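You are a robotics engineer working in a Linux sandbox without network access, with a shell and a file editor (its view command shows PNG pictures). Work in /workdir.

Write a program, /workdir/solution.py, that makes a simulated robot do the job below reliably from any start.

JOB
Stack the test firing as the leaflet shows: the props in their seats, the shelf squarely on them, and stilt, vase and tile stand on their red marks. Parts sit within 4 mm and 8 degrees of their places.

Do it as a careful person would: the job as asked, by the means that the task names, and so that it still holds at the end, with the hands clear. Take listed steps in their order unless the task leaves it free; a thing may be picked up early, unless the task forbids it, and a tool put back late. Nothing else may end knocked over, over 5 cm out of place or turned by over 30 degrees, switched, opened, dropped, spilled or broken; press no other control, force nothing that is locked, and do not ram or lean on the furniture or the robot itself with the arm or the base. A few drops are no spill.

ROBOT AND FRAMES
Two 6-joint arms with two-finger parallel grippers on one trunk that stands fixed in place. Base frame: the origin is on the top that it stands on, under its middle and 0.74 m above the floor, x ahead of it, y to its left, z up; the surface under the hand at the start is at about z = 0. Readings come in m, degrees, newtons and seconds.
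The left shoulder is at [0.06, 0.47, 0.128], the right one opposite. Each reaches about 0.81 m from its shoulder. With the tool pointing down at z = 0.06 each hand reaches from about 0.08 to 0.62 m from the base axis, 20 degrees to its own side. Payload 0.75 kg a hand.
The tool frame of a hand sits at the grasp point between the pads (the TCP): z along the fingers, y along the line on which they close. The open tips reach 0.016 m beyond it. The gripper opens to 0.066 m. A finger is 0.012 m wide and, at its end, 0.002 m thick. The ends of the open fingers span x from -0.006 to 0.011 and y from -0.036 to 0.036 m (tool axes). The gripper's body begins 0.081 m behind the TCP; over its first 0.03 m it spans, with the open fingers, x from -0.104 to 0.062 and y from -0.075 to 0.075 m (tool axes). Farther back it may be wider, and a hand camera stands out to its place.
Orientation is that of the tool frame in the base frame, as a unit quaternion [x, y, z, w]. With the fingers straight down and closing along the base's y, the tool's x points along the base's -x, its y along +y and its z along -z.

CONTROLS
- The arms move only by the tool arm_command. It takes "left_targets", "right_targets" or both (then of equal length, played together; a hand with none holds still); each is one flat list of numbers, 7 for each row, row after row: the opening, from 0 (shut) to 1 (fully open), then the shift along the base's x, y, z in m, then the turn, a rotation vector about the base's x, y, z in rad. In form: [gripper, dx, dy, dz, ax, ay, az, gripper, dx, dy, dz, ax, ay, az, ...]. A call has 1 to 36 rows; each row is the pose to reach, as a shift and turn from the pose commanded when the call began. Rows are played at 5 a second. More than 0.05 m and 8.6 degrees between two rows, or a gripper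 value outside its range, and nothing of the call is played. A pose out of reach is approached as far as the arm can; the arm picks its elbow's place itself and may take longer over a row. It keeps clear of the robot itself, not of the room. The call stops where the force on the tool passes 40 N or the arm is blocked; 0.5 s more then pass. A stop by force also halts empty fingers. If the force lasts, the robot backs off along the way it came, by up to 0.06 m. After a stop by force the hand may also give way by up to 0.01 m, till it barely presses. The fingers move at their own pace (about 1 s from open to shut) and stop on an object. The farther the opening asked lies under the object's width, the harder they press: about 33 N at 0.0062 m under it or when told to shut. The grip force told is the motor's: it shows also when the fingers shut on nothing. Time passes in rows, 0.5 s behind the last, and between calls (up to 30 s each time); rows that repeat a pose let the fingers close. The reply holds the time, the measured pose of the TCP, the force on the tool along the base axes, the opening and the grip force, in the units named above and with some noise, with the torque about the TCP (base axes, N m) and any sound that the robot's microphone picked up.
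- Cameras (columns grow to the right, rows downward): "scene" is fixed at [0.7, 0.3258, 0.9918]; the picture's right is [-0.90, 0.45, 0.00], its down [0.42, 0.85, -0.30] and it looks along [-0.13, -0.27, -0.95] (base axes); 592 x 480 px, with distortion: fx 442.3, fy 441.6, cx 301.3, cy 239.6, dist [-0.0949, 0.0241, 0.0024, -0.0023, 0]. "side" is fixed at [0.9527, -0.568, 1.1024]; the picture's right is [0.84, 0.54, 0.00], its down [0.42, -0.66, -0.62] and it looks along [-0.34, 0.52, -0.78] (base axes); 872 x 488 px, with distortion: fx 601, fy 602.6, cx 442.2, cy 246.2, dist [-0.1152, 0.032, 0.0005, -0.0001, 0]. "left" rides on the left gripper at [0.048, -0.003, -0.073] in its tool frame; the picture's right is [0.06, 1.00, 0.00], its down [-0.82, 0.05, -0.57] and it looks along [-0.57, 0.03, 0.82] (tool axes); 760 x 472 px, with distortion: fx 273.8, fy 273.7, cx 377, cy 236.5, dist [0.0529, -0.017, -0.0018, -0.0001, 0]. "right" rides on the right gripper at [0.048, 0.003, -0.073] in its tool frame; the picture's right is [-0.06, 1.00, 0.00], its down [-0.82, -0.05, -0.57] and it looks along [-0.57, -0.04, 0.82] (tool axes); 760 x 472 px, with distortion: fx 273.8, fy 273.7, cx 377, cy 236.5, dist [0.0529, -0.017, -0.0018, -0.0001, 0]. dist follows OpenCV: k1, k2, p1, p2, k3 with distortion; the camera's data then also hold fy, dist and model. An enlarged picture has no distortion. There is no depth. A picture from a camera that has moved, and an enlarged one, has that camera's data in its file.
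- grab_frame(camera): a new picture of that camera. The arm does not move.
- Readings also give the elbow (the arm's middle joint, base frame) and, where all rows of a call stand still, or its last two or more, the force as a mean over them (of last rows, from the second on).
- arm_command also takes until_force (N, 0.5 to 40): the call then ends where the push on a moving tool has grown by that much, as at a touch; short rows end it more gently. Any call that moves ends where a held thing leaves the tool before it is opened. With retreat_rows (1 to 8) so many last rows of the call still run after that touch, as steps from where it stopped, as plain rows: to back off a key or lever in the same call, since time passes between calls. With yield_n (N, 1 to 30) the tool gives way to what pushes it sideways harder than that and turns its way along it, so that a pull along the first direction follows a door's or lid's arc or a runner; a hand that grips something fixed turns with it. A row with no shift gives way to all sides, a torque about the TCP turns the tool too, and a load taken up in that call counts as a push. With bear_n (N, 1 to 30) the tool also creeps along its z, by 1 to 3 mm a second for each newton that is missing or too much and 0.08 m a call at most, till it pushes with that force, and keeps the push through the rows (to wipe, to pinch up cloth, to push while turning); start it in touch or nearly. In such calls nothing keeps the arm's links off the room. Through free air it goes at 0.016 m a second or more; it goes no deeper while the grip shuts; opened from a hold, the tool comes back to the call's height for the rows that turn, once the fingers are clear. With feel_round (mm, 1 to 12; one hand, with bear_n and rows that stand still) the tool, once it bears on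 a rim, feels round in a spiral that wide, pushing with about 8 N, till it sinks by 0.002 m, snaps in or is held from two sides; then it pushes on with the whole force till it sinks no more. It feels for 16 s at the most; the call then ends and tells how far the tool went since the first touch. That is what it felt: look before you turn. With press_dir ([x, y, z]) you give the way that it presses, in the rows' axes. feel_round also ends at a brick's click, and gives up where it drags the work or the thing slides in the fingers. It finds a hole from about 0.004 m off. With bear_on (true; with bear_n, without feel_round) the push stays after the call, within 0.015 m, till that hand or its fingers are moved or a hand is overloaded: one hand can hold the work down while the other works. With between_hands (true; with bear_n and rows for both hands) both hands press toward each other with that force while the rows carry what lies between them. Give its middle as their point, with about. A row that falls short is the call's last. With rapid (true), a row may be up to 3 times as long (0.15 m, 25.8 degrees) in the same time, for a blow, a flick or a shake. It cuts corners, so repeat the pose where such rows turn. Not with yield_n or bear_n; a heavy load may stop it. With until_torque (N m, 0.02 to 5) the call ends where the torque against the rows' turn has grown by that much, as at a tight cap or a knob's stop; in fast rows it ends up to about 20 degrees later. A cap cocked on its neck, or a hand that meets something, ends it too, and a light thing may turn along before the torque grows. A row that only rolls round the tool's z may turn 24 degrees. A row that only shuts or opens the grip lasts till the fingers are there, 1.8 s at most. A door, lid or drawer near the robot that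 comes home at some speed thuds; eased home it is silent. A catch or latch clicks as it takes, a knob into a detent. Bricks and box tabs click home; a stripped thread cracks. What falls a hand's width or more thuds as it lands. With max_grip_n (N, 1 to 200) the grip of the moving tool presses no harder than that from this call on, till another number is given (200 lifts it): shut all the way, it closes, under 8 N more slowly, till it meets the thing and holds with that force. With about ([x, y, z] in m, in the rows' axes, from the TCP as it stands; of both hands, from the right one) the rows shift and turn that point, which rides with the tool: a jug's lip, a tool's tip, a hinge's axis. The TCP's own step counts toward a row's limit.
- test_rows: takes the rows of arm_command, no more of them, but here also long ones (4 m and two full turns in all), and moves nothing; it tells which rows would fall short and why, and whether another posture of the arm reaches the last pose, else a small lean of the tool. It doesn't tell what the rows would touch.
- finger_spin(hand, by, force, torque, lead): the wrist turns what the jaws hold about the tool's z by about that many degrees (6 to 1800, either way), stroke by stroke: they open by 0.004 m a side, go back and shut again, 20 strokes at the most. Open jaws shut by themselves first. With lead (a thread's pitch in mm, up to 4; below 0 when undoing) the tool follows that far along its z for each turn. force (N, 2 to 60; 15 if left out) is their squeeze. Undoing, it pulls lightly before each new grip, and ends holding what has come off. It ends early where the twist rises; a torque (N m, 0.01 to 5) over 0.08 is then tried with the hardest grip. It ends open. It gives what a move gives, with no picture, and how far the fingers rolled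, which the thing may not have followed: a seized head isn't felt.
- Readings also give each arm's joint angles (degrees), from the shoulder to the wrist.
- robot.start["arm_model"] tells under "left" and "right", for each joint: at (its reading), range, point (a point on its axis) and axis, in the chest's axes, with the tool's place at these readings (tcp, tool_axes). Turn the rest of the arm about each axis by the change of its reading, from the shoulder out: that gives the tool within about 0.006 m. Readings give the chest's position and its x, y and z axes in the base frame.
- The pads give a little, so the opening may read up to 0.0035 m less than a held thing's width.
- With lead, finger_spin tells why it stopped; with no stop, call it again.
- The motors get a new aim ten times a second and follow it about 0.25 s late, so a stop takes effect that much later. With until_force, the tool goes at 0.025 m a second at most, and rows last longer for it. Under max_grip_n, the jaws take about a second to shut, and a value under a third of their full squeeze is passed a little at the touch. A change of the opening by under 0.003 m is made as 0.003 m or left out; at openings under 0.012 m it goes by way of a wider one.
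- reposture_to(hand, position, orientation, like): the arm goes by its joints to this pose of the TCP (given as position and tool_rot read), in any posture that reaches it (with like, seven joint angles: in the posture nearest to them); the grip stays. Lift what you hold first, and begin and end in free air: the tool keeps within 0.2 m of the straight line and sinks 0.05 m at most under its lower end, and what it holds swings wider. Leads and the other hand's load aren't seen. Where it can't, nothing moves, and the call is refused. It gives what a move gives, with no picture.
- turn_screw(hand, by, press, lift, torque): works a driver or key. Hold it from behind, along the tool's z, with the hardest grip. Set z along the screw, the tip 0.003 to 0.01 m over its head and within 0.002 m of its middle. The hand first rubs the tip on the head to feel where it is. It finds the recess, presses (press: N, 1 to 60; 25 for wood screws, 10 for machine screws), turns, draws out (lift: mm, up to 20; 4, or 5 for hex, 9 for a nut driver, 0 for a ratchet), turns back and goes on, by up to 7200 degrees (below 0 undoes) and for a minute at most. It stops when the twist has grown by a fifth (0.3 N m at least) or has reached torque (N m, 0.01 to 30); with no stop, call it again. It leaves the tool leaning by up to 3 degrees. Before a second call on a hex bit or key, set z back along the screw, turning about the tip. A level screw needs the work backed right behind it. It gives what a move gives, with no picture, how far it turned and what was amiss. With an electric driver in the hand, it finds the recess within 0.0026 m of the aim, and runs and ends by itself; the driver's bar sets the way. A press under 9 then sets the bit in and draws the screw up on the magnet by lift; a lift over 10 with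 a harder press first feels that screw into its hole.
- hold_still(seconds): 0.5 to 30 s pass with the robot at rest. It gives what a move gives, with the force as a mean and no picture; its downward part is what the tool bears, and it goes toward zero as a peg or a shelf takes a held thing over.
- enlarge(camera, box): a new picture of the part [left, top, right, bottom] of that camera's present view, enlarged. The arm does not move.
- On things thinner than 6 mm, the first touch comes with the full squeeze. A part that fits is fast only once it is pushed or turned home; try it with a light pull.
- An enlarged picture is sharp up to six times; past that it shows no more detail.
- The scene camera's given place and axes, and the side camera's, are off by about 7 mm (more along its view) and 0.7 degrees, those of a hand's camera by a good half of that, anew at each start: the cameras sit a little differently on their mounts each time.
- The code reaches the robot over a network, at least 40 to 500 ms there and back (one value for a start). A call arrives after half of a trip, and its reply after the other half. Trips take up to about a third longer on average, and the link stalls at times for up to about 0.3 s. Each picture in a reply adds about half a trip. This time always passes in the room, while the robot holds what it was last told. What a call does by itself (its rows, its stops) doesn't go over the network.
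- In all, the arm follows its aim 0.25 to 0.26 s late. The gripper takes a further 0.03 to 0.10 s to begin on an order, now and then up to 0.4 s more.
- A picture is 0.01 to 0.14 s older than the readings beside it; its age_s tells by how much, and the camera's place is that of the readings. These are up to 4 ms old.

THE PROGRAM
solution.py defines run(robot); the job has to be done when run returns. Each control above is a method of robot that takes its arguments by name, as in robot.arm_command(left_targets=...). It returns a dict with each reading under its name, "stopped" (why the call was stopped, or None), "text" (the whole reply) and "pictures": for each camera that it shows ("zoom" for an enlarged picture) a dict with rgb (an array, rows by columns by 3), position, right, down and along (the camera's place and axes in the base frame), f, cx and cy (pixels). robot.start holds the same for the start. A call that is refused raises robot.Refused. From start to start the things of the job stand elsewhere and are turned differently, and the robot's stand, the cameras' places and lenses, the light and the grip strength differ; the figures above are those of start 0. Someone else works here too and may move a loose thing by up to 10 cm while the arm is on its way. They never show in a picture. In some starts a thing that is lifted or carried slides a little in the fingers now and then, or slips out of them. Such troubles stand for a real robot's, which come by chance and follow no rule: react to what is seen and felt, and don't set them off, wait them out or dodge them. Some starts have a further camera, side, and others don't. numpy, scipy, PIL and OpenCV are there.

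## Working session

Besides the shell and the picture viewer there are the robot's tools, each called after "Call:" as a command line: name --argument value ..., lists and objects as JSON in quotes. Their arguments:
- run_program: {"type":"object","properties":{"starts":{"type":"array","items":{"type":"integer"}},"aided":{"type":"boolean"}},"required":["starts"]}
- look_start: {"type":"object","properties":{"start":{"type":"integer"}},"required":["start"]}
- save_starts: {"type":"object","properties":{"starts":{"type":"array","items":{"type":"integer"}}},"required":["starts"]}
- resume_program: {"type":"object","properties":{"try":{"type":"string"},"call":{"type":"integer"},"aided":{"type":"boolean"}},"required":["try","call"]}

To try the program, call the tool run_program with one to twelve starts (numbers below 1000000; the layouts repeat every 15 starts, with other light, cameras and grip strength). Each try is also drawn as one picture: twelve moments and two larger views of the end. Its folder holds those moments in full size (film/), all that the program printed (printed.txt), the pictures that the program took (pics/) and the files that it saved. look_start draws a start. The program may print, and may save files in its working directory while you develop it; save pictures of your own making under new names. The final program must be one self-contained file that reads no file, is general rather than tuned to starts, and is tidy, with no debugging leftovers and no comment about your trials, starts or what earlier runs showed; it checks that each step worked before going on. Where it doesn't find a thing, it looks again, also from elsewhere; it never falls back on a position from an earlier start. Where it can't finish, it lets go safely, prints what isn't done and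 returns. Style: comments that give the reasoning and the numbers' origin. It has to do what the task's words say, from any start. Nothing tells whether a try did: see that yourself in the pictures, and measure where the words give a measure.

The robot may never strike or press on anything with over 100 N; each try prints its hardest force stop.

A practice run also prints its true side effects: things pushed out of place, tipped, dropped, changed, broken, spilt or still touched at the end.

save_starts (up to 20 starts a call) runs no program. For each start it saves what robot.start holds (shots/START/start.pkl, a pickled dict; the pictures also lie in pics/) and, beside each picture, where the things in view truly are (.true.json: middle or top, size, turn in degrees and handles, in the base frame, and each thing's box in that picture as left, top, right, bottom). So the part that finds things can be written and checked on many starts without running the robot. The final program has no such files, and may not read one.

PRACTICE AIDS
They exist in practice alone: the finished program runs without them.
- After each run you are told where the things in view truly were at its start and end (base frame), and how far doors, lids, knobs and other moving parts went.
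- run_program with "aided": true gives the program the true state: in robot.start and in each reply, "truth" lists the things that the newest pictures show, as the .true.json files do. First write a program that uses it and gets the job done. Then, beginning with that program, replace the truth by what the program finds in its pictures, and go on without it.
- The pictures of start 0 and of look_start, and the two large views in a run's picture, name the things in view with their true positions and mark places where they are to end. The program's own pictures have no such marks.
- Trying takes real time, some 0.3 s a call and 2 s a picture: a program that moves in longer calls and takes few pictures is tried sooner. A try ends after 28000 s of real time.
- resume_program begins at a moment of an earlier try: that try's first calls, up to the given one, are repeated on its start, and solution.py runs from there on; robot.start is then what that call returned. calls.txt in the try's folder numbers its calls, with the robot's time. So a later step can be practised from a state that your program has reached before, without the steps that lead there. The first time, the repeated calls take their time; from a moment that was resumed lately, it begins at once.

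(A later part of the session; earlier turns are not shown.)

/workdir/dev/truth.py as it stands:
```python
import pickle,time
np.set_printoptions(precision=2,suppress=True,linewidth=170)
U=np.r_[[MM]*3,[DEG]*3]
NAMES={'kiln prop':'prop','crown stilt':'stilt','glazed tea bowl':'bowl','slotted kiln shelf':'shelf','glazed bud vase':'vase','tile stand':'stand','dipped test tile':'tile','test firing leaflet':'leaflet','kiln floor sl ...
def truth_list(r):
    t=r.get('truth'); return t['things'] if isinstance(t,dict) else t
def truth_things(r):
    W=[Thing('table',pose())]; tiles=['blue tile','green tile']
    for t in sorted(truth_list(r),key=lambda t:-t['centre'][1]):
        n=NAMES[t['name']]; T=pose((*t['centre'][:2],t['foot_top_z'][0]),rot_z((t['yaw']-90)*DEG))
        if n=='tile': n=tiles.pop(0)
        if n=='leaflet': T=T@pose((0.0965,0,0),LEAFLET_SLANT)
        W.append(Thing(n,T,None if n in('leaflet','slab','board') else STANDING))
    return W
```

```bash
cd /workdir; cat src/g_scene.py
```

```text
# ---------------------------------------------------------------------------
# The bench: where everything stands, found in the scene camera's pictures.
# ---------------------------------------------------------------------------
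# Tall things come first, since they may hide a bit of the low ones.
PARTS = ["vase", "prop", "prop", "prop", "shelf", "bowl",
         "green tile", "blue tile", "stand", "stilt"]
SCENE_DOUBT = doubt(7, 10, 0.7, 0.7)  # of the camera's given place, as the task tells
FOUND, ROUGHLY_FOUND = doubt(8, 0.05, 0.05, 12), doubt(30, 0.05, 0.05, 8)
FOUND_LYING, ASKEW = doubt(8, 1, 6, 12), doubt(4, 4, 10, 10)
# The shelf may lie on hidden things, but is large enough to show its own height and slant.
SHELF_ASKEW = doubt(20, 40, 15, 12)
# Enlarged views are this wide: one for finding parts, one for setting them.
WIDE_VIEW, CLOSE_VIEW = 0.42, 0.25


def at(bearer, place):
    return bearer.T @ pose(np.array(place) * MM)


def shows(view, point):
    point = apply(inv(view.camera), point)
    return point[2] > 0 and view.picture.holds(view.picture.pixels(point), 4)


def convincing(part):
    """The rank of a fit: among those that match well enough, more edges count."""
    return part.share >= FAIR_MATCH, part.evidence


def cells(top, size):
    """Poses on a top, in a grid of about that size."""
    lines = [np.linspace(low, high, 2 * int(np.ceil((high - low) / size)) + 1)[1::2]
             for low, high in zip(top.shape.low[:2], top.shape.high[:2])]
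    return [top.T @ pose((x, y, TOPS[top.name] * MM)) for x, y in itertools.product(*lines)]


def candidates(name, poses, ground, view_of, size, blur, signed=True):
    """Where a shape's outline shows within a cell's size of the poses, the likeliest first."""
    found = []
    for T in poses:
        guess = Thing(name, T)
        view = view_of(guess.middle)
        if view:
            scale = view.picture.f[0] / norm(guess.middle - view.camera[:3, 3])
            shrink = int(np.clip(blur * scale, 1, 4))
            edges = Edges(view, view.camera, [ground, guess], [guess], 3 * shrink)
            found += [(score, slid(view.picture, view.camera, guess, shift)) for score, shift
                      in edges.best_shifts(view.camera, 0.72 * size * scale, shrink, 2, signed)]
    distinct = []
    for _, T in sorted(found, key=lambda pair: -pair[0])[:80]:
        if all(norm(T[:3, 3] - other[:3, 3]) > 6 * MM for other in distinct):
            distinct.append(T)
    return distinct


class Bench:
    def __init__(self, robot):
        self.robot, self.things = robot, [Thing("table", pose())]
        self.camera, self.whole, self.zooms = None, None, []
        self.doubtful = set()  # the names of parts that have slipped, or have misled a hand

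    def named(self, *names):
        return [thing for thing in self.things if thing.name in names]

    def besides(self, thing):
        return [other for other in self.things if other is not thing]

    @property
    def watched(self):
        """The things whose shapes and places are known well enough to steer by."""
        return self.named("board", "slab", *PARTS)

    @property
    def missing(self):
        present = collections.Counter(thing.name for thing in self.things)
        return list((collections.Counter(PARTS) - present).elements())

    def covered(self, thing):
        """Whether a standing part has another one right over it."""
        above = thing.middle + np.outer(np.arange(5, 80, 5) * MM, UP)
        others = [other for other in self.besides(thing) if not other.rides]
        return thing.name in PARTS and not thing.rides and clearance(above, 0, others, 0) < 0

    def sites(self, name, *bearers):
        """Where a part may sit on or in something, rather than stand on a top."""
        places = {"prop": [("slab", seat) for seat in SEATS],
                  "bowl": [("stilt", BOWL_REST)],
                  "shelf": [("board", SHELF_STORE), ("slab", SHELF_REST)]}.get(name, [])
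        if name in SLOTS:
            places = [("board", slot) for slot in RACK_SLOTS]
            places += [("stand", slot) for slot in SLOTS.values()]
        return [at(thing, place) for bearer, place in places for thing in self.named(bearer)
                if bearer in bearers or not bearers]

    def depth_at(self, T, part):
        """How deep a part at a pose is sunk into what bears it."""
        line = T[:3, 3] + np.outer(np.arange(0.5, 20) * MM, UP)
        return MM * sum(clearance(point[None], 0, self.besides(part)) < 0 for point in line)

    def spots_for(self, part, *tops):
        """Where a part can be put down for a while; tiles and shelf have their own places."""
        spots = []
        if part.name in ("shelf", *SLOTS):
            others = [other for other in self.named("leaflet", *PARTS) if other is not part]
            shifts = SHELF_PLAY if part.name == "shelf" else [(0, 0, 0)]
            spots = [T for site in self.sites(part.name, "board") for shift in shifts
                     for T in [site @ pose(np.array(shift) * MM)]
                     if clearance(apply(T, part.shape.skin), 0, others) > 3 * MM]
            if not part.fallen:
                return spots
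        reach = norm(part.shape.points[:, :2]).max()
        return spots + free_spots(reach, self.named(*tops), self.besides(part))

    # -- Views --------------------------------------------------------------
    def whole_view(self, point):
        view = View(self.whole, self.camera, FIXED)
        return view if shows(view, point) else None

    def box_round(self, point, width):
        point, size = apply(inv(self.camera), point), self.whole.size
        box = np.minimum(size / size[0] * width * self.whole.f[0] / point[2], size).astype(int)
        corner = np.clip(self.whole.pixels(point) - box / 2, 0, size - box).astype(int)
        return np.r_[corner, corner + box]

    def enlarged(self, box, cov):
        reply = self.robot.enlarge(camera="scene", box=box.tolist())
        return View(Picture(reply["pictures"]["zoom"]), self.camera, cov)

    def wide_view(self, point):
        """An enlarged view with the point well inside; one of this survey, if it will do."""
        if not self.whole_view(point):
            return None
        box = self.box_round(point, WIDE_VIEW)
        for other, view in self.zooms:
            if (np.abs(other - box)[:2] < 0.3 * (box[2:] - box[:2])).all():
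                return view
        self.zooms.append((box, self.enlarged(box, FIXED)))
        return self.zooms[-1][1]

    def close_view(self, point):
        return self.enlarged(self.box_round(point, CLOSE_VIEW), doubt(0.5, 0.01, 0.001, 0.001))

    # -- Finding ------------------------------------------------------------
    def survey(self):
        """Check each thing at its place, and search for those that are not there."""
        self.whole = Picture(self.robot.grab_frame(camera="scene")["pictures"]["scene"])
        self.zooms = []
        if not self.named("slab"):
            self.find_kiln()
        self.find_leaflet()
        # A part that fell may now hide another, so it is sought before the rest are checked.
        for name in self.missing:
            self.search(name, self.wide_view)
        for part in self.confirm():
            if self.doubtful or not part.upright:  # what fell may have knocked it
                self.doubtful.add(part.name)
            if not self.admit(self.best_of(part.name, [part.T], self.wide_view), CLEAR_MATCH):
                self.search(part.name, self.wide_view)

    def confirm(self):
        """Fit the parts that show at their places; take the others off the list."""
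        parts = [part for part in self.named(*PARTS) if not (part.rides or self.covered(part))]
        stack = at(self.named("slab")[0], (0, 0, 70))[:3, 3]
        stacked = [part for part in parts if norm(part.p - stack) < 0.1]
        close = stacked and self.close_view(stack)
        views = {part: close if part in stacked else self.wide_view(part.middle) for part in parts}
        fits = {id(view): Fit([view], self.things, self.things[1:3] + parts, NEAR)
                for view in {id(view): view for view in views.values() if view}.values()}
        lost = []
        for part, view in views.items():
            twin = view and fits[id(view)].seen[part]
            if twin and part.name == "stilt":
                twin = by_its_tips(view, self.besides(part), twin)
            if twin and twin.in_sight:
                part.T = twin.T
            elif not twin or twin.points >= 20:
                lost.append(part)
        self.things = [thing for thing in self.things if thing not in lost]
        return lost

    def find_kiln(self):
        """Find the slab by its outline, and the board under it. Their known sizes
        then tell the camera's true height and slant."""
        self.camera, table = self.whole.told, self.things[0]
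        view = View(self.whole, self.camera, FIXED)
        dark = Thing("board", pose(), shape=Shape().block(999, 999, 0, 12, "board", "board").done())
        poses = [spun(shifted(T, SLAB_PLACE[2] * MM * UP), yaw * DEG)
                 for T in cells(table, 0.25) for yaw in range(0, 180, 10)]
        found, fits = candidates("slab", poses, dark, self.whole_view, 0.25, 8 * MM), []
        for T, yaw in itertools.product(found[:3], (0, np.pi)):
            slab = Thing("slab", spun(T, yaw), FOUND)
            slab = Fit([view], [dark, slab], [slab], FAR[2:]).seen[slab]
            board = Thing("board", at(slab, -SLAB_PLACE), FOUND)
            fits.append(Fit([view._replace(cov=SCENE_DOUBT)], [table, board, slab],
                            [board, slab], FAR[2:]))
        fit = max(fits, key=matched, default=None)
        if not fit or fit.share < CLEAR_MATCH:
            raise Trouble("the board with the slab is not in sight")
        self.camera, (_, board, slab) = fit.camera, fit.seen.values()
        views = [self.wide_view(at(board, (0, y, 12))[:3, 3]) for y in (0, -220, 220)]
        fit = Fit([view for view in views if view], [table, board, slab], [board, slab], NEAR)
        self.things += [Thing(thing.name, fit.seen[thing].T) for thing in (board, slab)]

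    def find_leaflet(self):
        """The leaflet is only in the arms' way. It faces the board, within 60 degrees."""
        def best_of(poses):
            return self.best_of("leaflet", poses, self.whole_view, ROUGHLY_FOUND)

        table, board = self.things[:2]
        before = self.named("leaflet")
        self.things = [thing for thing in self.things if thing not in before]
        leaflet = best_of([thing.T for thing in before])
        if leaflet.share < SURE_MATCH:
            poses = [spun(T, yaw * DEG) @ pose(R=LEAFLET_SLANT) for T in cells(table, 0.12)
                     if board.distances(T[None, :3, 3]) > 0 for yaw in range(-60, 61, 6)]
            found = candidates("leaflet", poses, table, self.whole_view, 0.12, 10 * MM)
            leaflet = best_of(found[:5] + [thing.T for thing in before])
        self.things += [Thing("leaflet", leaflet.T)] if leaflet.share >= CLEAR_MATCH else before

    def unease(self, part):
        """What is taken off a part's match where it is sunk into a thing, floats or would tip."""
        at_site = any(norm(part.p - T[:3, 3]) < 6 * MM for T in self.sites(part.name))
        if at_site or part.doubt is SHELF_ASKEW:
            return 0
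        skin = apply(part.T, part.shape.skin)
        gaps = np.min([thing.distances(skin) for thing in self.things], 0)
        off = max(abs(gaps.min()) - 1 * MM, 0)
        feet = (skin[gaps < 4 * MM] - part.middle)[:, :2]
        borne = (feet @ circle(1, n=8).T > -3 * MM).any(0).all()
        return off / (15 * MM) + 0.2 * (not (part.upright or borne))

    def best_of(self, name, poses, view_of, spread=None, second=None):
        """The thing, fitted from the one of the poses that ends in the best match.
        A second view, if there is one, has to bear it out."""
        def vacant(thing):
            return clearance(thing.middle[None], 0, self.named(*PARTS)) > 0

        best = Thing(name, pose())
        if name == "shelf":  # only its marks tell its two ends apart
            poses = [T @ pose(R=rot_z(yaw)) for T in poses for yaw in (0, np.pi)]
        for guess in (Thing(name, T, spread) for T in poses):
            if spread is None:
                guess.doubt = FOUND if guess.upright else FOUND_LYING
            view = vacant(guess) and view_of(guess.middle)
            if view and best.share < PLAIN_MATCH:
                twin = Fit([view], self.things + [guess], [guess], FAR[1:]).seen[guess]
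                if name in PARTS and twin.in_sight:
                    twin = right_way_round(view, self.things, twin)
                if second and twin.in_sight:
                    twin.doubt = ASKEW if guess.doubt is FOUND_LYING else guess.doubt
                    fit = Fit([view, second], self.things + [twin], [twin], FAR[1:])
                    twin = fit.seen[twin]
                    twin.share = fit.share_of_all
                if name in PARTS and convincing(twin) > convincing(best):
                    twin.share -= self.unease(twin)
                    twin.share *= vacant(twin) and has_its_colour(view, self.things, twin)
                # Of the shelf's 350 points, up to 80 fit the leaflet's foot as well.
                if twin.in_sight and (name != "shelf" or twin.points > 120):
                    best = max(best, twin, key=convincing)
        return best

    def admit(self, part, least):
        if part.share >= least:
            self.things.append(Thing(part.name, part.T, STANDING if part.upright else LYING))
        return part.share >= least

    def guesses(self, name, view_of):
        """Batches of poses for a part: its sites; then on each top square, askew or fallen."""
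        def rests_on(top, T):
            foot = np.r_[Thing(name, T).middle[:2], at(top, (0, 0, TOPS[top.name]))[2, 3]]
            return (top.distances([foot - MM * UP]) < 0
                    and clearance((foot + MM * UP)[None], 0, self.named(*TOPS)) > 0)

        turns = [pose(R=rot_z(yaw * DEG)) for yaw in range(0, 360, 15)]
        yield self.sites(name)
        if name in SLOTS:
            yield [T @ jam for T in self.sites(name) for jam in JAMS]
        if name == "shelf":  # nothing keeps it in the middle of its rests or props
            poses = [T @ stance for T in self.sites(name) for stance in turns[:12]]
            yield candidates(name, poses, self.named("board")[0], view_of, 0.1, 3 * MM)[:4]
        stances = [turns[:1], turns[1:round(SHAPES[name].period / (15 * DEG))],
                   [T @ way for T in turns for way in lying(name)]]
        for tops in (self.named("board", "slab", "shelf"), self.named("table")):
            for batch, top in itertools.product(stances, tops):
                poses = [T @ stance for T in cells(top, 0.1) for stance in batch]
                found = candidates(name, poses, top, view_of, 0.1, 1.5 * MM)
                yield [T for T in found if rests_on(top, T)][:8]

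    def search(self, name, view_of, second=None):
        """List a part, if it is found. One that gave no trouble is far likelier to stand."""
        best = Thing(name, pose())
        for poses in self.guesses(name, view_of):
            found = self.best_of(name, poses, view_of, second=second)
            if found.upright or name in self.doubtful or best.share < FAIR_MATCH:
                best = max(best, found, key=convincing)
            if best.share >= SURE_MATCH:
                break
        if not best.upright:
            self.doubtful.add(name)
        for signed, enough in ((True, PLAIN_MATCH), (False, SURE_MATCH)):
            if name in self.doubtful and view_of == self.wide_view and best.share < enough:
                spread = SHELF_ASKEW if name == "shelf" else None
                askew = self.best_of(name, self.tumbled(name, signed), view_of, spread, second)
                if askew.share > GOOD_MATCH:
                    best = max(best, askew, key=convincing)
        self.admit(best, FAIR_MATCH)

    def tumbled(self, name, signed):
        """Poses at any slant, for a part that leans on something or lies across it."""
        shape, tops = SHAPES[name], self.named(*TOPS)
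        steepest = 135 if name in FALLEN else 45  # flat parts do not fall over
        slants = [rot_z(yaw * DEG) @ rot_y(lean * DEG) @ rot_z(spin * DEG)
                  for yaw in range(0, 360, 15) for lean in range(0, steepest + 1, 15)
                  for spin in ((0, 90) if shape.period else (0,))]
        blur = max(1.5 * MM, shape.radius / 30)
        for top in self.named("board", "shelf"):
            poses = [T @ pose(max(25 * MM, shape.radius / 2) * UP, R) @ pose(-shape.middle)
                     for T in cells(top, 0.1) for R in slants]
            found = candidates(name, poses, top, self.wide_view, 0.1, blur, signed)
            for T in found[:30 if top.name == "board" else 12]:
                # A picture tells only the line of sight; the part is where that meets a top.
                way = apply(T, shape.middle) - self.camera[:3, 3]
                line = [shifted(T, way / norm(way) * far * MM) for far in range(-50, 50)]
                yield next((T for T in line if clearance(apply(T, shape.skin), 0, tops) < 0), T)
```

```bash
cd /workdir; cat src/h_job.py
```

```text
# ---------------------------------------------------------------------------
# Carrying a part from one place to another.
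# ---------------------------------------------------------------------------
LET_GO = doubt(2, 1.5, 2.5, 2.5)  # how far a part may move as the fingers open
LEVEL = np.array([1, 1, 0, 1, 1, 1])  # leaves the height out of a step
SHALLOW = 6 * MM  # a recess less deep than this is within the doubt of a seen height
RIM_ASIDE = 7 * MM  # well beyond the 2 mm from which a prop's bevel leads it in
# If a part misses its recess though it looks well aimed, the aim itself is a little off.
WAYS_ASIDE = np.array([(0, 1), (0, -1), (1, 0), (-1, 0)])
ASIDES = np.r_[np.zeros((3, 2)), 1.2 * WAYS_ASIDE, 2.2 * WAYS_ASIDE] * MM


def rested(thing, goal):
    """The thing's pose at the goal's height and lean, turned as near to it as looks the same."""
    period = thing.shape.period
    off = wrap(yaw_of(thing.T @ inv(goal)), period) if period else 0
    return pose((*thing.p[:2], goal[2, 3]), rot_z(off) @ goal[:3, :3])


class Carry:
    """One part's trip in one hand. Goals are functions, as they move with what is seen.

    A wary carry is given up as soon as any other part is missed at its place.
    """

    def __init__(self, trip, wary):
        self.trip, self.wary = trip, wary
        self.hand, self.thing, self.grip = trip.hand, trip.thing, trip.grip
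        self.bench, self.start = self.hand.bench, trip.thing.T

    def run(self, goal, proper=None):
        """Carry the part to its goal, or failing that, back to where it was."""
        def as_held(place):
            return place and (lambda: place() @ self.trip.put @ inv(self.trip.take))

        try:
            self.take()
            self.put(as_held(goal), as_held(proper))
        except Trouble:
            self.hand.failures[self.grip.key] += 1
            if not (self.hand.held or self.wary and self.thing.upright):
                self.bench.doubtful.add(self.thing.name)
            self.give_back()
            raise

    @property
    def gripping(self):
        # The pads give, and a round part that has slid is held short of its widest.
        return 0.75 * self.grip.width - 1.5 * MM < self.hand.width < self.grip.width + 3 * MM

    def check_grip(self):
        if not self.gripping:
            raise Trouble(f"the {self.thing.name} is not between the fingers")

    def check_others(self):
        for other in self.bench.named(*PARTS):
            if self.wary and other.gone and not (other.rides or self.bench.covered(other)):
                raise Trouble(f"the {other.name} is not where it was")

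    # -- Taking -------------------------------------------------------------
    def take(self):
        hand, thing, grip = self.hand, self.thing, self.grip

        def target(back):
            return backed(thing.T @ self.trip.take @ grip.T, back)

        def look():
            view = hand.look(thing).view
            others = self.bench.besides(thing) + hand.fingers(hand.tool)
            thing.T = right_way_round(view, others, thing).T
            stands = thing.upright and not thing.moved_to(self.start).fallen
            if not stands and size_of(step_between(self.start, thing.T)) > 7 * MM:
                raise Trouble(f"the {thing.name} lies otherwise than it seemed")
            if not thing.in_sight:
                raise Trouble(f"the {thing.name} is not where it was")
            self.check_others()

        hand.set_fingers(grip.opening)
        near = hand.joints_for(target(STAND_OFF))
        if hand.safe_lift(near) > 15 * MM:
            hand.travel(hand.raised(near, hand.safe_lift(near)))
            hand.look()
            self.check_others()
        hand.travel(hand.joints_for(target(STAND_OFF)))
        look()
        if strain(hand, [target(0), shifted(target(0), HOVER * UP)]) == np.inf:
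            raise Trouble(f"the {thing.name} is farther off than the {hand.name} arm reckoned")
        hand.close_in(target(STAND_OFF), 3 * MM)
        way_back = hand.tool
        try:
            hand.close_in(target(12 * MM), 2 * MM)
            look()
            hand.close_in(target(0), 1.2 * MM)
            hand.set_fingers(0)
            self.check_grip()
            # The fingers have centred it. It still rests on its top, which fixes its pose best.
            across = hand.tool[:3, 1] * (1, 1, 0)
            thing.T = shifted(thing.T, across * (across @ (hand.tool - target(0))[:3, 3]))
            look()
        except Trouble:
            hand.set_fingers(grip.opening)
            hand.slide(way_back)
            raise
        self.start = thing.T
        hand.hold(thing)
        hand.slide(shifted(hand.tool, HOVER * UP))
        self.check_grip()

    # -- Putting ------------------------------------------------------------
    def over(self, goal, height):
        """The tool's pose that holds the part at a height over a goal."""
        return shifted(goal(), height * UP) @ inv(self.hand.grasp)

    def miss(self, goal):
        """Look, and tell how far the held part is from a goal."""
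        self.check_grip()
        self.hand.look(from_above=True)
        self.check_others()
        return step_between(goal(), self.thing.T)

    def lower(self, goal, aim, enough, aside=(0, 0)):
        """Go down toward a height. Press on while the part is too high and still yields."""
        hand, heights = self.hand, []
        hand.slide(shifted(self.over(goal, aim), (*aside, 0)), 4 * MM, free=False)
        for count in range(3):
            heights.append((hand.tool @ hand.grasp)[2, 3] - goal()[2, 3])
            if heights[-1] < enough or count == 2 and heights[-2] - heights[-1] < 0.5 * MM:
                return
            hand.press(2.5 * MM)

    def line_up(self, goal, depth):
        """Hover well aimed. Each try ends with a way down, so the joints' friction is alike."""
        for _ in range(6):
            self.hand.slide(self.over(goal, depth + 7 * MM))
            if size_of(self.miss(goal) * LEVEL) < 1.5 * MM:
                return
            self.hand.slide(self.over(goal, depth + 15 * MM))
        raise Trouble(f"the {self.thing.name} cannot be lined up with its place")

    def touch_down(self, goal, depth):
        """Lower the part again and again, till it is seen to be at its place or in its recess.

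        A prop that is let go on the rim of its seat falls over, and its height is
        seen too roughly to tell. So it first touches the rim on purpose, and counts
        as seated only when both it and the hand have come clearly lower than there.
        """
        hand, lead, shallow = self.hand, np.zeros(2), 0 < depth < SHALLOW
        aim = -2.5 * MM if depth < SHALLOW else depth - 4 * MM

        def touch(enough, aside):
            self.lower(goal, aim, enough, aside)
            return self.miss(goal), np.array([hand.tool[2, 3], self.thing.p[2]])

        for count, aside in enumerate(ASIDES * (depth > 0)):
            if shallow and count % 4 == 0:
                _, on_rim = touch(np.inf, RIM_ASIDE * hand.tool[:2, 1])
                hand.slide(self.over(goal, depth + 15 * MM))
            self.line_up(goal, depth)
            miss, heights = touch(max(aim, 0) + 1 * MM, aside + lead)
            if shallow:
                done = miss[2] < 0.6 * depth < (on_rim - heights).min()
            elif depth:
                done = miss[2] < depth - 3 * MM
            else:
                done = miss[2] < 3 * MM and size_of(miss * LEVEL) < (1.3 + 0.3 * count) * MM
            if done:
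                return
            lead -= np.clip(0.5 * (miss[:2] - aside), -1 * MM, 1 * MM)
            hand.slide(self.over(goal, depth + 15 * MM))
        raise Trouble(f"the {self.thing.name} does not go to its place")

    def put(self, goal, proper=None):
        """Set the part at a goal. A bearer that gives way is led back to the `proper` one."""
        hand, depth = self.hand, self.bench.depth_at(goal(), self.thing)
        hand.travel(hand.joints_for(self.over(goal, max(HOVER, depth + 15 * MM))))
        self.miss(goal)
        self.touch_down(goal, depth)
        for _ in range(4 * int(depth >= SHALLOW)):
            # A tile hangs just over its slot's floor, so that it cannot press the stand fast.
            self.lower(proper or goal, 2 * MM, 4.5 * MM)
            self.miss(goal)
            if not proper or norm(step_between(goal(), proper())[:2]) < 1.4 * MM:
                break
        self.let_go(goal())

    def let_go(self, goal):
        hand, thing = self.hand, self.thing
        hand.set_fingers(self.grip.opening)
        hand.hold(None)
        thing.T, thing.doubt = rested(thing, goal), LET_GO
        try:
            hand.slide(backed(hand.tool, STAND_OFF))
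            hand.look(thing)
        finally:
            thing.T = rested(thing, goal)
            thing.doubt = STANDING if thing.upright else LYING

    def give_back(self):
        """Free the hand: put the part back, or at least down. One that fell is sought anew."""
        hand, self.wary = self.hand, False
        for _ in range(2):
            with contextlib.suppress(Trouble):
                if hand.held and self.gripping:
                    hand.slide(shifted(hand.tool, HOVER * UP))
                    self.put(lambda: self.start)
        if hand.held:
            with contextlib.suppress(Trouble):
                if hand.width > 2 * MM:
                    hand.sink_till_touch()
            hand.hold(None)
            self.bench.things.remove(self.thing)
            self.bench.doubtful.add(self.thing.name)
            hand.set_fingers(self.grip.opening)
            hand.slide(backed(hand.tool, STAND_OFF))


# ---------------------------------------------------------------------------
# The job.
# ---------------------------------------------------------------------------
Step = collections.namedtuple("Step", "name bearer place")
# The seat that lies across the bowl from the props is filled first, while the
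# other two still leave room for the hand; the same goes for the farther slot.
STEPS = [Step("stilt", "slab", STILT_MARK),
         Step("bowl", "stilt", BOWL_REST),
         *[Step("prop", "slab", SEATS[k]) for k in (2, 0, 1)],
         Step("shelf", "slab", SHELF_REST),
         Step("vase", "shelf", VASE_MARK),
         Step("stand", "shelf", STAND_MARK),
         *[Step(name, "stand", SLOTS[name]) for name in ("green tile", "blue tile")]]
STEP_OF = {step.name: step for step in STEPS}
# The task allows 4 mm and 8 degrees; the pictures may err by a quarter of that.
ALLOWED, AIMED_AT = (4 * MM, 8 * DEG), (2.8 * MM, 6 * DEG)
RELAY_COST = 1.0  # of putting a part down on its way, on top of the two trips
EASY_REACH = 0.55  # from the shoulder, at which a hand can lean all ways
MOST_TRIES = 10  # at any one step
# Points on the board to look at (mm; y toward the hand's own side).
FIRST_SIGHTS = [(-10, 40), (10, 170), (40, 100)]
MORE_SIGHTS = [(-70, 250), (70, 250), (70, 60), (-70, 60)]


class Job:
    def __init__(self, robot):
        self.bench = Bench(robot)
        self.hands = [Hand(robot, name, self.bench) for name in ("left", "right")]
        self.unprepared, self.tries = list(self.hands), collections.Counter()

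    def run(self):
        """Look at everything, do the first step that is not done, and so on."""
        step = None
        while self.tries[step] < MOST_TRIES:
            try:
                step = None
                self.take_stock()
                step = next(iter(self.steps_left()), None)
                if not step:
                    return
                self.do(step)
            except Trouble as trouble:
                print(f"Looking again, since {trouble}.")
            self.tries[step] += 1
        with contextlib.suppress(Trouble):
            self.take_stock()
        for step in self.steps_left():
            print(f"Not done: the {step.name} on the {step.bearer}.")

    # -- What is done -------------------------------------------------------
    def goal(self, step):
        """A step's place on its bearer. So that errors do not add up from tier to tier,
        it makes up for half of the bearer's own; a slot leaves no play for that."""
        bearer = self.bench.named(step.bearer)[0]
        goal = at(bearer, step.place)
        if step.bearer in ("slab", "stand"):
            return goal
        error = (bearer.p - self.goal(STEP_OF[step.bearer])[:3, 3]) * LEVEL[:3]
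        return shifted(goal, np.clip(-error / 2, -1 * MM, 1 * MM))

    def at_goal(self, step, tolerance=ALLOWED):
        """The part that sits at a step's goal, if there is one."""
        for part in self.bench.named(step.name) if self.bench.named(step.bearer) else []:
            goal = self.goal(step)
            askew = abs(step_between(goal, rested(part, goal))[5])
            if part.upright and norm(part.p - goal[:3, 3]) < tolerance[0] and askew < tolerance[1]:
                return part
        return None

    def steps_left(self):
        """A step is held to the stricter limit at first, and till the next one is done."""
        return [step for step, later in itertools.zip_longest(STEPS, STEPS[1:])
                for settled in [self.tries[step] >= 4 or later and self.at_goal(later)]
                if not self.at_goal(step, ALLOWED if settled else AIMED_AT)]

    # -- Looking ------------------------------------------------------------
    def take_stock(self):
        for hand in self.hands:
            if norm(hand.q - hand.home) > 0.1:
                hand.travel(hand.home)
        self.bench.survey()
        while self.unprepared:
            hand = self.unprepared[0]
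            hand.settle_aim()
            hand.find_mount()
            self.look_round(hand, FIRST_SIGHTS)
            self.unprepared.remove(hand)
        placed = [self.at_goal(step) for step in STEPS]
        for part in self.bench.named(*self.bench.doubtful):
            if part not in placed:
                self.inspect(part)
        self.bench.doubtful &= set(self.bench.missing)

    def inspect(self, part):
        """A part may fit one picture in more than one way, so a hand takes a second."""
        bench = self.bench
        for hand in sorted(self.hands, key=lambda hand: norm(part.p - hand.shoulder)):
            q = lookout(hand, part.middle, bench.things)
            if q is not None:
                hand.travel(q)
                second = hand.look().view._replace(cov=doubt(0.7, 0.7, 0.05, 0.05))
                hand.travel(hand.home)
                bench.things.remove(part)
                return bench.search(part.name, bench.wide_view, second)

    def look_round(self, hand, sights):
        """From well above, a hand learns its errors and looks for missing parts."""
        bench = self.bench
        for x, y in sights:
            point = at(bench.named("board")[0], (x, -hand.side * y, TOPS["board"]))[:3, 3]
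            q = lookout(hand, point, bench.things)
            if q is None:
                continue
            hand.travel(q)
            if hand.mount_share < CLEAR_MATCH:
                hand.find_mount()
            view = hand.look().view
            for name in bench.missing:
                bench.search(name, lambda point: view if shows(view, point) else None)
        hand.travel(hand.home)

    def parts_for(self, step):
        """The parts that a step can use, sought with the hands' cameras too if need be."""
        placed = [self.at_goal(other) for other in STEPS if other != step]
        for hand in [None, *self.hands]:
            if hand:
                self.look_round(hand, MORE_SIGHTS)
            parts = [part for part in self.bench.named(step.name) if part not in placed]
            if parts:
                return parts
        self.clear_shelf_away()
        raise Trouble(f"the {step.name} is nowhere in sight")

    def clear_shelf_away(self):
        """A shelf that has fallen may hide other parts, so it goes back on its rests."""
        for shelf in self.bench.named("shelf"):
            if all(norm(shelf.p - T[:3, 3]) > 10 * MM for T in self.bench.sites("shelf")):
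                _, trip, spot = self.put_by(shelf, self.bench.spots_for(shelf))
                if trip and trip.hand:
                    Carry(trip, wary=False).run(lambda: spot)

    # -- Doing --------------------------------------------------------------
    def do(self, step):
        """Make one trip toward a step: clear the way, bring the part nearer, or put it in place."""
        bench, goal = self.bench, self.goal(step)
        cost, part, trip, spot = self.best_plan(step, goal)
        below = [self.at_goal(earlier) for earlier in STEPS[:STEPS.index(step)]]
        loose = [other for other in bench.named(*PARTS) if other not in below]
        first = first_to_move(part, [part.T, goal], loose)
        if first is part and cost > HARD_TRIP:
            first = self.crowding(part, goal, loose)
        if first is not part:
            cost, trip, spot = self.put_by(first, self.spots_aside(first, [part.T, goal]))
        if first.fallen and cost > HARD_TRIP:
            cost, trip, spot = min((cost, trip, spot), self.pick_up(first), key=cheapest)
        if cost == np.inf:
            raise Trouble(f"neither hand can move the {first.name} as needed")

        def proper():
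            stand = self.goal(STEP_OF["stand"])
            return pose(apply(stand, np.array(step.place) * MM), self.goal(step)[:3, :3])

        carry = Carry(trip, wary=not self.tries[step])
        if spot is not None:
            carry.run(lambda: spot)
        else:
            carry.run(lambda: self.goal(step), proper if step.name in SLOTS else None)

    def best_plan(self, step, goal):
        """(cost, part, trip, spot) of the easiest way to a goal; with no spot, it is one trip."""
        bench, hands, parts = self.bench, self.hands, self.parts_for(step)
        trip = min((best_trip(hands, part, part.T, goal, bench.besides(part)) for part in parts),
                   key=cheapest)
        cost, part, spot = trip.cost, trip.thing, None
        # A prop's seat leaves the least room for error, so there a hard trip is avoided sooner.
        hard = RELAY_COST if step.name == "prop" else HARD_TRIP
        for near in sorted(parts, key=lambda part: (part.fallen, norm(part.p - goal[:3, 3]))):
            if cost > hard:
                spots, hard = bench.spots_for(near, "board", "slab"), HARD_TRIP
                relay = best_relay(hands, near, spots, lambda _: goal, bench.besides(near))
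                if not part or relay[0] + RELAY_COST < cost:
                    (cost, trip, spot), part = relay, near
        return cost, part, trip, spot

    def put_by(self, part, spots):
        return best_relay(self.hands, part, spots, None, self.bench.besides(part))

    def pick_up(self, part):
        """(cost, trip, spot) to stand a fallen part up, or to lay it where that is easier."""
        others, ways = self.bench.besides(part), lying(part.name)

        def laid(way, top, *yaws):
            """Poses well within an arm's reach; at 90 degrees, its top is toward that side."""
            return [spun(T, -hand.side * yaw * DEG) @ way
                    for T in free_spots(part.shape.radius, self.bench.named(top), others)
                    for hand in self.hands for yaw in yaws
                    if norm(T[:2, 3] - hand.shoulder[:2]) < EASY_REACH]

        plans = [self.put_by(part, self.bench.spots_for(part, "board", "slab"))]
        # A hand turns a part by some 90 degrees, so one that is upside down takes two trips.
        # Both lean the hand across its arm, which slants in at about 45 degrees.
        for top in [] if part.on_its_side else ["slab", "board"]:
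            plans.append(best_relay(self.hands, part, laid(ways[0], top, 45, 225),
                                    lambda T: T @ inv(ways[0]), others))
        plan = min(plans, key=cheapest)
        for way, yaw in itertools.product(ways, (90, 0, 180, -90)):
            if plan[0] == np.inf:
                plan = self.put_by(part, laid(way, "board", yaw))
        return plan

    def crowding(self, part, goal, loose):
        """The loose neighbour that leaves the hand too little room; if none does, the part."""
        def cost(T, *without):
            others = [other for other in self.bench.besides(part) if other not in without]
            return best_trip(self.hands, part, T, T, others).cost

        for T in (part.T, goal):
            now, skin = cost(T), apply(T, part.shape.skin)
            gaps = {other: clearance(skin, 0, [other], 80 * MM) for other in loose}
            for other in sorted(gaps, key=gaps.get) if now > EASY_TRIP else []:
                if (other is not part and gaps[other] < 80 * MM
                        and self.spots_aside(other, [part.T, goal])
                        and cost(T, other) + 2 * RELAY_COST < now):
                    return other
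        return part

    def spots_aside(self, part, poses):
        """The spots that take a part farthest from some poses; a hand's width is enough."""
        def away(T):
            return min(part.shape.radius + 0.08, *(norm((T - other)[:2, 3]) for other in poses))

        spots = self.bench.spots_for(part, "board")
        least = max([away(part.T) + 5 * MM] + [away(T) - 10 * MM for T in spots])
        return [T for T in spots if away(T) >= least]


def first_to_move(part, poses, loose):
    """The part itself, or the topmost loose one that keeps it from leaving or taking the poses."""
    room = np.vstack([apply(shifted(T, lift * UP), part.shape.skin)
                      for T in poses for lift in (3 * MM, HOVER)])
    for other in sorted(loose, key=lambda other: -other.middle[2]):
        if other is not part and clearance(room, 0, [other]) < 0:
            higher = [thing for thing in loose if thing.middle[2] > other.middle[2]]
            return first_to_move(other, [other.T], higher)
    return part


def run(robot):
    Job(robot).run()
```

```bash
cd /workdir; cat dev/t87.py; cat dev/flip.py; cat dev/trace.py; cat dev/pics.py
```

```text
# RUN:survey - the close view of that survey, with the stilt fitted from its true pose
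exec(open('/workdir/dev/ld.py').read()); exec(open('/workdir/dev/emu.py').read()); exec(open('/workdir/dev/pics.py').read()); ims=[]
for a in sys.argv[1:]:
    run,k=a.split(':'); k=int(k); rec=pickle.load(open(f'/workdir/runs/{run}/scenes.pkl','rb'))[k]
    b=Bench(Emu2(surveys(run)[k])); b.camera=rec['camera']; b.things=[Thing(n,T.copy(),(STANDING if lean_of(T)<3*DEG else LYING) if n in PARTS else None) for n,T in rec['things']]; b.whole=Picture(b.robot.pic)
    s=b.named('stilt')[0]; v=b.close_view(at(b.named('slab')[0],(0,0,70))[:3,3])
    f=Fit([v],b.things,b.things[1:3]+[s],NEAR); t=f.seen[s]; print(a,t.points,'%.2f'%t.share,step_between(s.T,t.T)/U)
    e=Edges(v,f.camera,list(f.seen.values()),[t]); e.search(f.camera,2); x,y=v.picture.pixels(apply(inv(f.camera),t.middle)).astype(int)
    ims+=[cv2.resize(v.picture.rgb,None,fx=2,fy=2,interpolation=cv2.INTER_CUBIC)[max(2*y-130,0):2*y+130,max(2*x-130,0):2*x+130],overlay(e,f.camera,2)[max(2*y-130,0):2*y+130,max(2*x-130,0):2*x+130]]
sheet(ims,6,'/workdir/v/a.png')
# development only: lay the stilt upside down first, then do the first two steps
class Enough(Exception): pass
_jr=Job.run; _do=Job.do; T0=time.time()
def do(j,step):
    if time.time()-T0>2000 or STEPS.index(step)>1: raise Enough(step)
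    return _do(j,step)
Job.do=do
def _state(j):
    def after():
        s=[t for t in j.bench.robot.truth or [] if 'stilt' in t['name']]
        return ('STATE missing %s doubtful %s | '%(j.bench.missing,j.bench.doubtful)+' '.join(f"{t.name} {round(lean_of(t.T)/DEG)} {true_of(j.hands[0],t)};" for t in j.bench.named('stilt'))
            +' | TRUE '+' '.join(f"{np.array(t['centre']).round(3).tolist()} y{t['yaw']} t{t['tilt']};" for t in s))
    return after
traced(Job,'take_stock',_state)
def flip(job,rng):
    b=job.bench; job.take_stock(); s=b.named('stilt')[0]; others=b.besides(s); edge,down=lying('stilt'); slab=b.named('slab')[0]
    E=[spun(at(slab,(x,y,30)),yaw*DEG)@edge for x,y in ((0,45),(-25,60)) for yaw in (45,225)]
    trip,spot=min(((best_trip(job.hands,s,s.T,T,others),T) for T in E),key=lambda p:p[0].cost)
    Carry(trip,False).run(lambda:spot); job.take_stock(); s=b.named('stilt')[0]; others=b.besides(s)
    spots=free_spots(0.022,b.named('board' if rng.random()<0.6 else 'slab'),others); spots=[T for T in spots if T[1,3]>slab.p[1]-0.02]
    for k in rng.permutation(len(spots))[:25]:
        spot=spun(spots[k],rng.uniform(0,6))@down; trip=best_trip(job.hands,s,s.T,spot,others)
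        if trip.cost<7: break
    Carry(trip,False).run(lambda:spot); b.things.remove(s); b.doubtful.add('stilt'); say('FLIPPED')
def _dj(job):
    rng=np.random.default_rng(int(abs(job.bench.robot.start['left_position'][0])*1e5))
    try: flip(job,rng)
    except Trouble as t: print('flip:',t)
    try: _jr(job)
    except Enough as e: print('ENOUGH',e)
Job.run=_dj
# development only: tracing
import traceback,zlib,sys
AIDED=[0]; LOG=[]; OUT=open('trace.txt','w')
def say(*a): print(*a,file=OUT,flush=True)
def _pack(p): return {**p,'rgb':cv2.imencode('.jpg',p['rgb'][...,::-1],[1,93])[1]}
class Spy:
    def __init__(s,r): s.r=r; s.start=r.start; s.Refused=r.Refused; s.last=r.start; s.n=0; s.t=0; s.truth=None; s.pics={}
    def watch(s):
        old=s.__dict__.setdefault('old',{})
        for n in {t['name'] for t in s.truth}:
            now=[t for t in s.truth if t['name']==n]; seen=old.setdefault(n,[])
            for t in now:
                c=np.array(t['centre'])
                if not seen or min(norm(c-x) for x in seen)>0.003:
                    if s.t>20 and not (FOCUS[0] and FOCUS[0].rides and NAMES[n]==FOCUS[0].name.split()[-1]): say(f"  TRUE-MOVE {n} {c} yaw {t['yaw']} tilt {t['tilt']} t {s.t:.0f}")
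                    seen.append(c)
    def __getattr__(s,k):
        f=getattr(s.r,k)
        def g(**kw):
            s.last=f(**kw); s.n+=1; s.t=s.last.get('time',s.t)
            s.pics.update(s.last.get('pictures') or {})
            if 'left_wrist_force' in s.last: s.read=s.last
            if s.last.get('truth'): s.truth=truth_list(s.last); s.watch()
            if s.last.get('stopped'): say('STOPPED',s.last['text'][:300])
            return s.last
        return g
def true_of(h,thing):
    spy=h.robot; s=[t for t in truth_list(spy.start) if t['name']=='kiln floor slab'][0]
    T=pose((*s['centre'][:2],0.012))@inv(h.bench.named('slab')[0].T)@thing.T; m=apply(T,thing.shape.middle)
    ts=[t for t in spy.truth or [] if NAMES[t['name']]==thing.name.split()[-1]]
    if not ts: return ''
    t=min(ts,key=lambda t:norm(t['centre']-m))
    return f"e {((m-t['centre'])/MM).round(1)} {wrap(yaw_of(T)-(t['yaw']-90)*DEG,thing.shape.period or 1e-9)/DEG:.1f} tl {t.get('tilt')}"
GOAL=[None]
def extra(h):
    if not (h.held and GOAL[0]): return ''
    b=[t for t in h.bench.named('shelf','stand','stilt') if not t.rides and norm(t.p-GOAL[0]()[:3,3])<0.06]
    return f"off {(step_between(GOAL[0](),h.held.T)/U).round(1)}"+(f" B {true_of(h,max(b,key=lambda t:t.p[2]))}" if b else '')
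_look=Hand.look
def look(h,*a,**k):
    st=dict(n=h.robot.n+1,hand=h.name,error=h.error.copy(),cov=h.error_cov.copy(),q=h.q.copy(),width=h.width,mount=h.mount,sought=h.bench.things.index(a[0]) if a else None,grasp=h.grasp,gs=h.grip_share,gripped=h.gripped,things=[(t.name,t.T.copy(),t.doubt,t.rides) for t in h.bench.things])
    before=h.tool; g0=h.grasp; t0=time.process_time(); fit=None
    try:
        fit=_look(h,*a,**k); return fit
    finally:
        st['pic']=_pack(h.robot.pics[h.name]); st['above']=_pack(h.robot.pics['zoom']) if k.get('from_above') else None; st['scam']=h.bench.camera; st['truth']=h.robot.truth; LOG.append(st)
        f=h.held or FOCUS[0]
        say(f"  look#{len(LOG)-1} t{h.robot.t:.0f} {h.name[0]} sh {fit.share if fit else 0:.2f}{' 2V %d %.2f'%fit.match(h.held,1) if fit and len(fit.views)>1 else ' 1V' if k.get('from_above') else ''} corr {step_between(before,h.tool)/U} cpu {time.process_time()-t0:.1f}",
            f"| {f.name} {f.points} {f.share:.2f} {true_of(h,f) if AIDED[0] else ''}" if f else '', extra(h) if AIDED[0] else '', f"DG {(step_between(g0,h.grasp)/U).round(1)}" if h.held and size_of(step_between(g0,h.grasp))>1.2*MM else '',
            'LOW '+' '.join(f'{t.name}:{t.points}:{t.share:.2f}' for t in low) if (low:=[t for t in h.bench.watched if t.points>=20 and t.share<0.45 and t.name!='leaflet' and not h.bench.covered(t)]) else '')
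Hand.look=look; FOCUS=[None]
def traced(cls,name,text):
    f=getattr(cls,name)
    def g(s,*a,**k):
        pre=text(s,*a,**k)
        if isinstance(pre,str): say(pre)
        r=f(s,*a,**k)
        if callable(pre): say(pre())
        return r
    setattr(cls,name,g)
def force(h): return np.array(h.robot.read[h.name+'_wrist_force'])
traced(Hand,'slide',lambda h,T,*a,**k:(lambda d=step_between(h.tool,T)/U,g=h.grasp if h.held else pose():f"  slide {d[:3].round(1)} miss {(step_between(T@g,h.tool@g)/U).round(1)} Fz {force(h)[2]}"))
traced(Hand,'travel',lambda h,q,*a,**k:(lambda:f"  travel {h.name} {q/DEG} miss {step_between(h.forward(q),h.told)/U} w {h.width/MM:.1f} F {force(h)}"))
traced(Hand,'set_fingers',lambda h,w:(lambda T=h.told:f"  fingers {w/MM:.0f} -> {h.width/MM:.1f} moved {step_between(T,h.told)/U} F {force(h)}"))
def _c(c,*a,**k):
    GOAL[0]=None; trip=c.trip; thing=FOCUS[0]=trip.thing; r=c.hand.robot
    return f"CARRY {thing.name} {trip.hand.name} cost {trip.cost:.1f} tilt {trip.grip.key[2]} w {trip.grip.width/MM:.0f} call {r.n} t {r.t:.0f}"
traced(Carry,'run',_c)
traced(Hand,'find_mount',lambda h:(lambda:f'  mount {h.name} {h.mount_share:.2f}'))
traced(Arm,'press',lambda h,by:(lambda z=h.told[2,3]:f'  press {(h.told[2,3]-z)/MM:.1f} Fz {force(h)[2]}'))
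traced(Carry,'put',lambda c,goal,*a,**k:GOAL.__setitem__(0,goal) or f' PUT call {c.hand.robot.n}')
SC=[]
def _s(b):
    rec=dict(things=[(t.name,t.T.copy()) for t in b.things],camera=b.camera); t0=time.process_time()
    def after():
        rec.update(pic=_pack(b.robot.pics['scene']),zooms=[_pack(dict(rgb=v.picture.rgb,f=v.picture.f[0],cx=v.picture.centre[0],cy=v.picture.centre[1])) for _,v in b.zooms[:8]],truth=b.robot.truth,after=[(t.name,t.T.copy()) for t in b.things]); SC.append(rec)
        S=inv(b.named('slab')[0].T); old=rec['things']
        ch=[t for t in b.watched if not any(n==t.name and norm(T[:3,3]-t.p)<0.003 for n,T in old)]
        near=[t for t in b.named(*PARTS) if norm(apply(S,t.p)[:2])<0.1]
        return f"SURVEY#{len(SC)-1} cpu {time.process_time()-t0:.0f} z{len(b.zooms)} missing {b.missing} new {[t.name for t in ch] if len(old)>1 else ''} "+' '.join(f"{t.name[:5]}{(apply(S,t.p)[:2]/MM).round(1)}" for t in near)
    return after
traced(Bench,'survey',_s)
_T=Trouble.__init__
def _t(s,*a): _T(s,*a); say('TROUBLE',*a)
Trouble.__init__=_t
_run=run
def run(robot):
    AIDED[0]='truth' in robot.start; spy=Spy(robot); t0=time.time()
    try: _run(spy)
    except Exception: traceback.print_exc(limit=-4,file=sys.stdout)
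    finally:
        pickle.dump(LOG,open('looks.pkl','wb')); pickle.dump(SC,open('scenes.pkl','wb')); print(f'looks {len(LOG)} real {time.time()-t0:.0f} cpu {time.process_time():.0f}')
# surveys rebuilt from a try's pics folder (no trace needed)
def load_pic(f):
    d=json.load(open(f[:-4]+'.json')); d['rgb']=cv2.imread(f)[...,::-1].copy(); return d
def pic_files(run): return sorted(glob.glob(f'/workdir/runs/{run}/pics/*.png'),key=lambda f:int(f.split('/')[-1].split('_')[0]))
def surveys(run):
    out=[]; cur=None
    for f in pic_files(run)[4:]:
        if f.endswith('scene.png'): cur=[f]; out.append(cur)
        elif f.endswith('zoom.png') and cur is not None: cur.append(f)
        else: cur=None
    return out
class Emu2(Emu):
    def __init__(s,files): s.n=0; s.use(files)
    def use(s,files):
        s.pic=load_pic(files[0]); zs=[load_pic(f) for f in files[1:]]
        s.zooms=sorted([z for z in zs if np.allclose(z['position'],s.pic['position'])],key=lambda z:z['f'])
```

```bash
cd /workdir; cp -r src bak/src_048; export OMP_NUM_THREADS=1; cat dev/ld.py | head -60; timeout 500 python dev/t87.py 048_start62:1 048_start103:1 048_start103:2 048_start61:1 048_start61:4 048_start78:1 048_start78:3 048_start100:1 048_start100:3 048_start108:1 048_start108:4
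```

```text
import sys,pickle,time,json,glob,os
sys.path.insert(0,'/workdir/dev')
from util import *
for f in sorted(glob.glob('/workdir/src/*.py')): exec(compile(open(f).read(),f,'exec'))
np.set_printoptions(precision=2,suppress=True,linewidth=170)
U=np.r_[[MM]*3,[DEG]*3]
def true_world(dy=0):
    P=[('table',(.455,.09,0)),('board',(.455,.09,0)),('slab',(.435,.09,.012)),('shelf',(.4,.325,.042)),('prop',(.54,-.205,.012)),('prop',(.528,-.143,.012)),('prop',(.54,-.081,.012)),('stilt',(.54,.25,.012)),('bowl',(.54,.345,.012)),('vase',(.385,-.2,.012)),('stand',(.457,-.11,.012)),('blue tile',(.37,-.06,.017)),('green tile',(.37,-.12,.017))]
    return [Thing(n,pose(np.add(p,(0,dy,0))) if n!='table' else pose()) for n,p in P]
def overlay(view,camera,scale=1):
    im=cv2.resize(view.picture.rgb,None,fx=scale,fy=scale,interpolation=cv2.INTER_CUBIC)
    _,px,n=view.place(camera); m=view.misses(camera) if hasattr(view,'found') else np.zeros(len(px))
    w=getattr(view,'weight',np.ones(len(px)))
    for p,mm,ww,nn in zip(px,m,w,n):
        c=(0,255,0) if abs(mm)<1.3 and ww>0.1 else ((255,0,0) if ww>0.1 else (0,120,255))
        q=((p+0.5)*scale-0.5)
        cv2.circle(im,tuple((q*16).astype(int)),14,c,-1,cv2.LINE_AA,4)
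    return im
def tool_of(r,h): return pose(r[h+'_position'],Rotation.from_quat(r[h+'_tool_rot']).as_matrix())
def log(run): return {e['name']:e for e in pickle.load(open(f'/workdir/runs/{run}/log.pkl','rb'))}
exec(open('/workdir/dev/truth.py').read())
_start=pickle.load(open('/workdir/shots/3/start.pkl','rb'))
def looks(run): return pickle.load(open(f'/workdir/runs/{run}/looks.pkl','rb'))
def dec(p): return {**p,'rgb':cv2.imdecode(p['rgb'],1)[...,::-1].copy()}
def pic_of(st): return dec(st['pic'])
def rebuild(st):
    class R:
        start=_start
        def grab_frame(camera): return {'pictures':{camera:pic_of(st)}}
        def enlarge(camera,box): return {'pictures':{'zoom':dec(st['above'])}}
    b=Bench(R); b.things=[Thing(n,T.copy(),d if d is None or d.ndim==2 else np.diag(d**2),None,r) for n,T,d,r in st['things']]; b.camera=st.get('scam'); b.whole=Picture(_start['pictures']['scene'])
    h=Hand(R,st['hand'],b); h.error,h.error_cov,h.told,h.width,h.mount,h.grasp=st['error'].copy(),st['cov'].copy(),h.forward(st['q']),st['width'],st['mount'],st['grasp']
    h.gripped=st.get('gripped',h.grasp); h.grip_share=st.get('gs',0.85)
    h.held=next((t for t in b.things if t.rides),None)
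    return h
def replay(st,**k):
    h=rebuild(st); k.setdefault('from_above',st.get('above') is not None)
    return h,h.look(None if st.get('sought') is None else h.bench.things[st['sought']],**k)
def drawn(h,f,k=0,sc=2):
    v=f.views[k]; v.picture.rgb=gamma(v.picture.rgb,0.75)
    e=Edges(v,f.cameras[k],list(f.seen.values()),[f.seen[t] for t in h.bench.watched]); e.search(f.cameras[k],3)
    return overlay(e,f.cameras[k],sc)
048_start62:1 107 0.22 [ 1.16  0.36 -0.13 -1.75  1.73 -1.01]
048_start103:1 107 0.61 [ 1.07  1.55 -0.12 -1.02  0.98  0.67]
048_start103:2 108 0.65 [ 0.26 -0.36 -0.02  0.63  0.15 -0.04]
048_start61:1 105 0.54 [ 1.55  0.92 -0.11 -1.41  1.21  1.62]
048_start61:4 120 0.51 [ 0.41  0.41 -0.03 -1.32  1.28  0.73]
048_start78:1 113 0.91 [ 2.34  0.64 -0.13 -0.36 -0.45 -2.78]
048_start78:3 78 0.67 [ 0.71 -0.81 -0.11  0.38 -0.65  0.07]
048_start100:1 102 0.70 [ 1.01  0.37 -0.07  0.05  0.05  0.19]
048_start100:3 106 0.67 [ 0.65  0.07 -0.06  0.4   0.72  0.08]
048_start108:1 98 0.69 [ 0.61  1.    0.05 -0.79  0.75  0.4 ]
048_start108:4 110 0.63 [-0.01 -0.26 -0.03 -0.85  0.89 -0.15]
```

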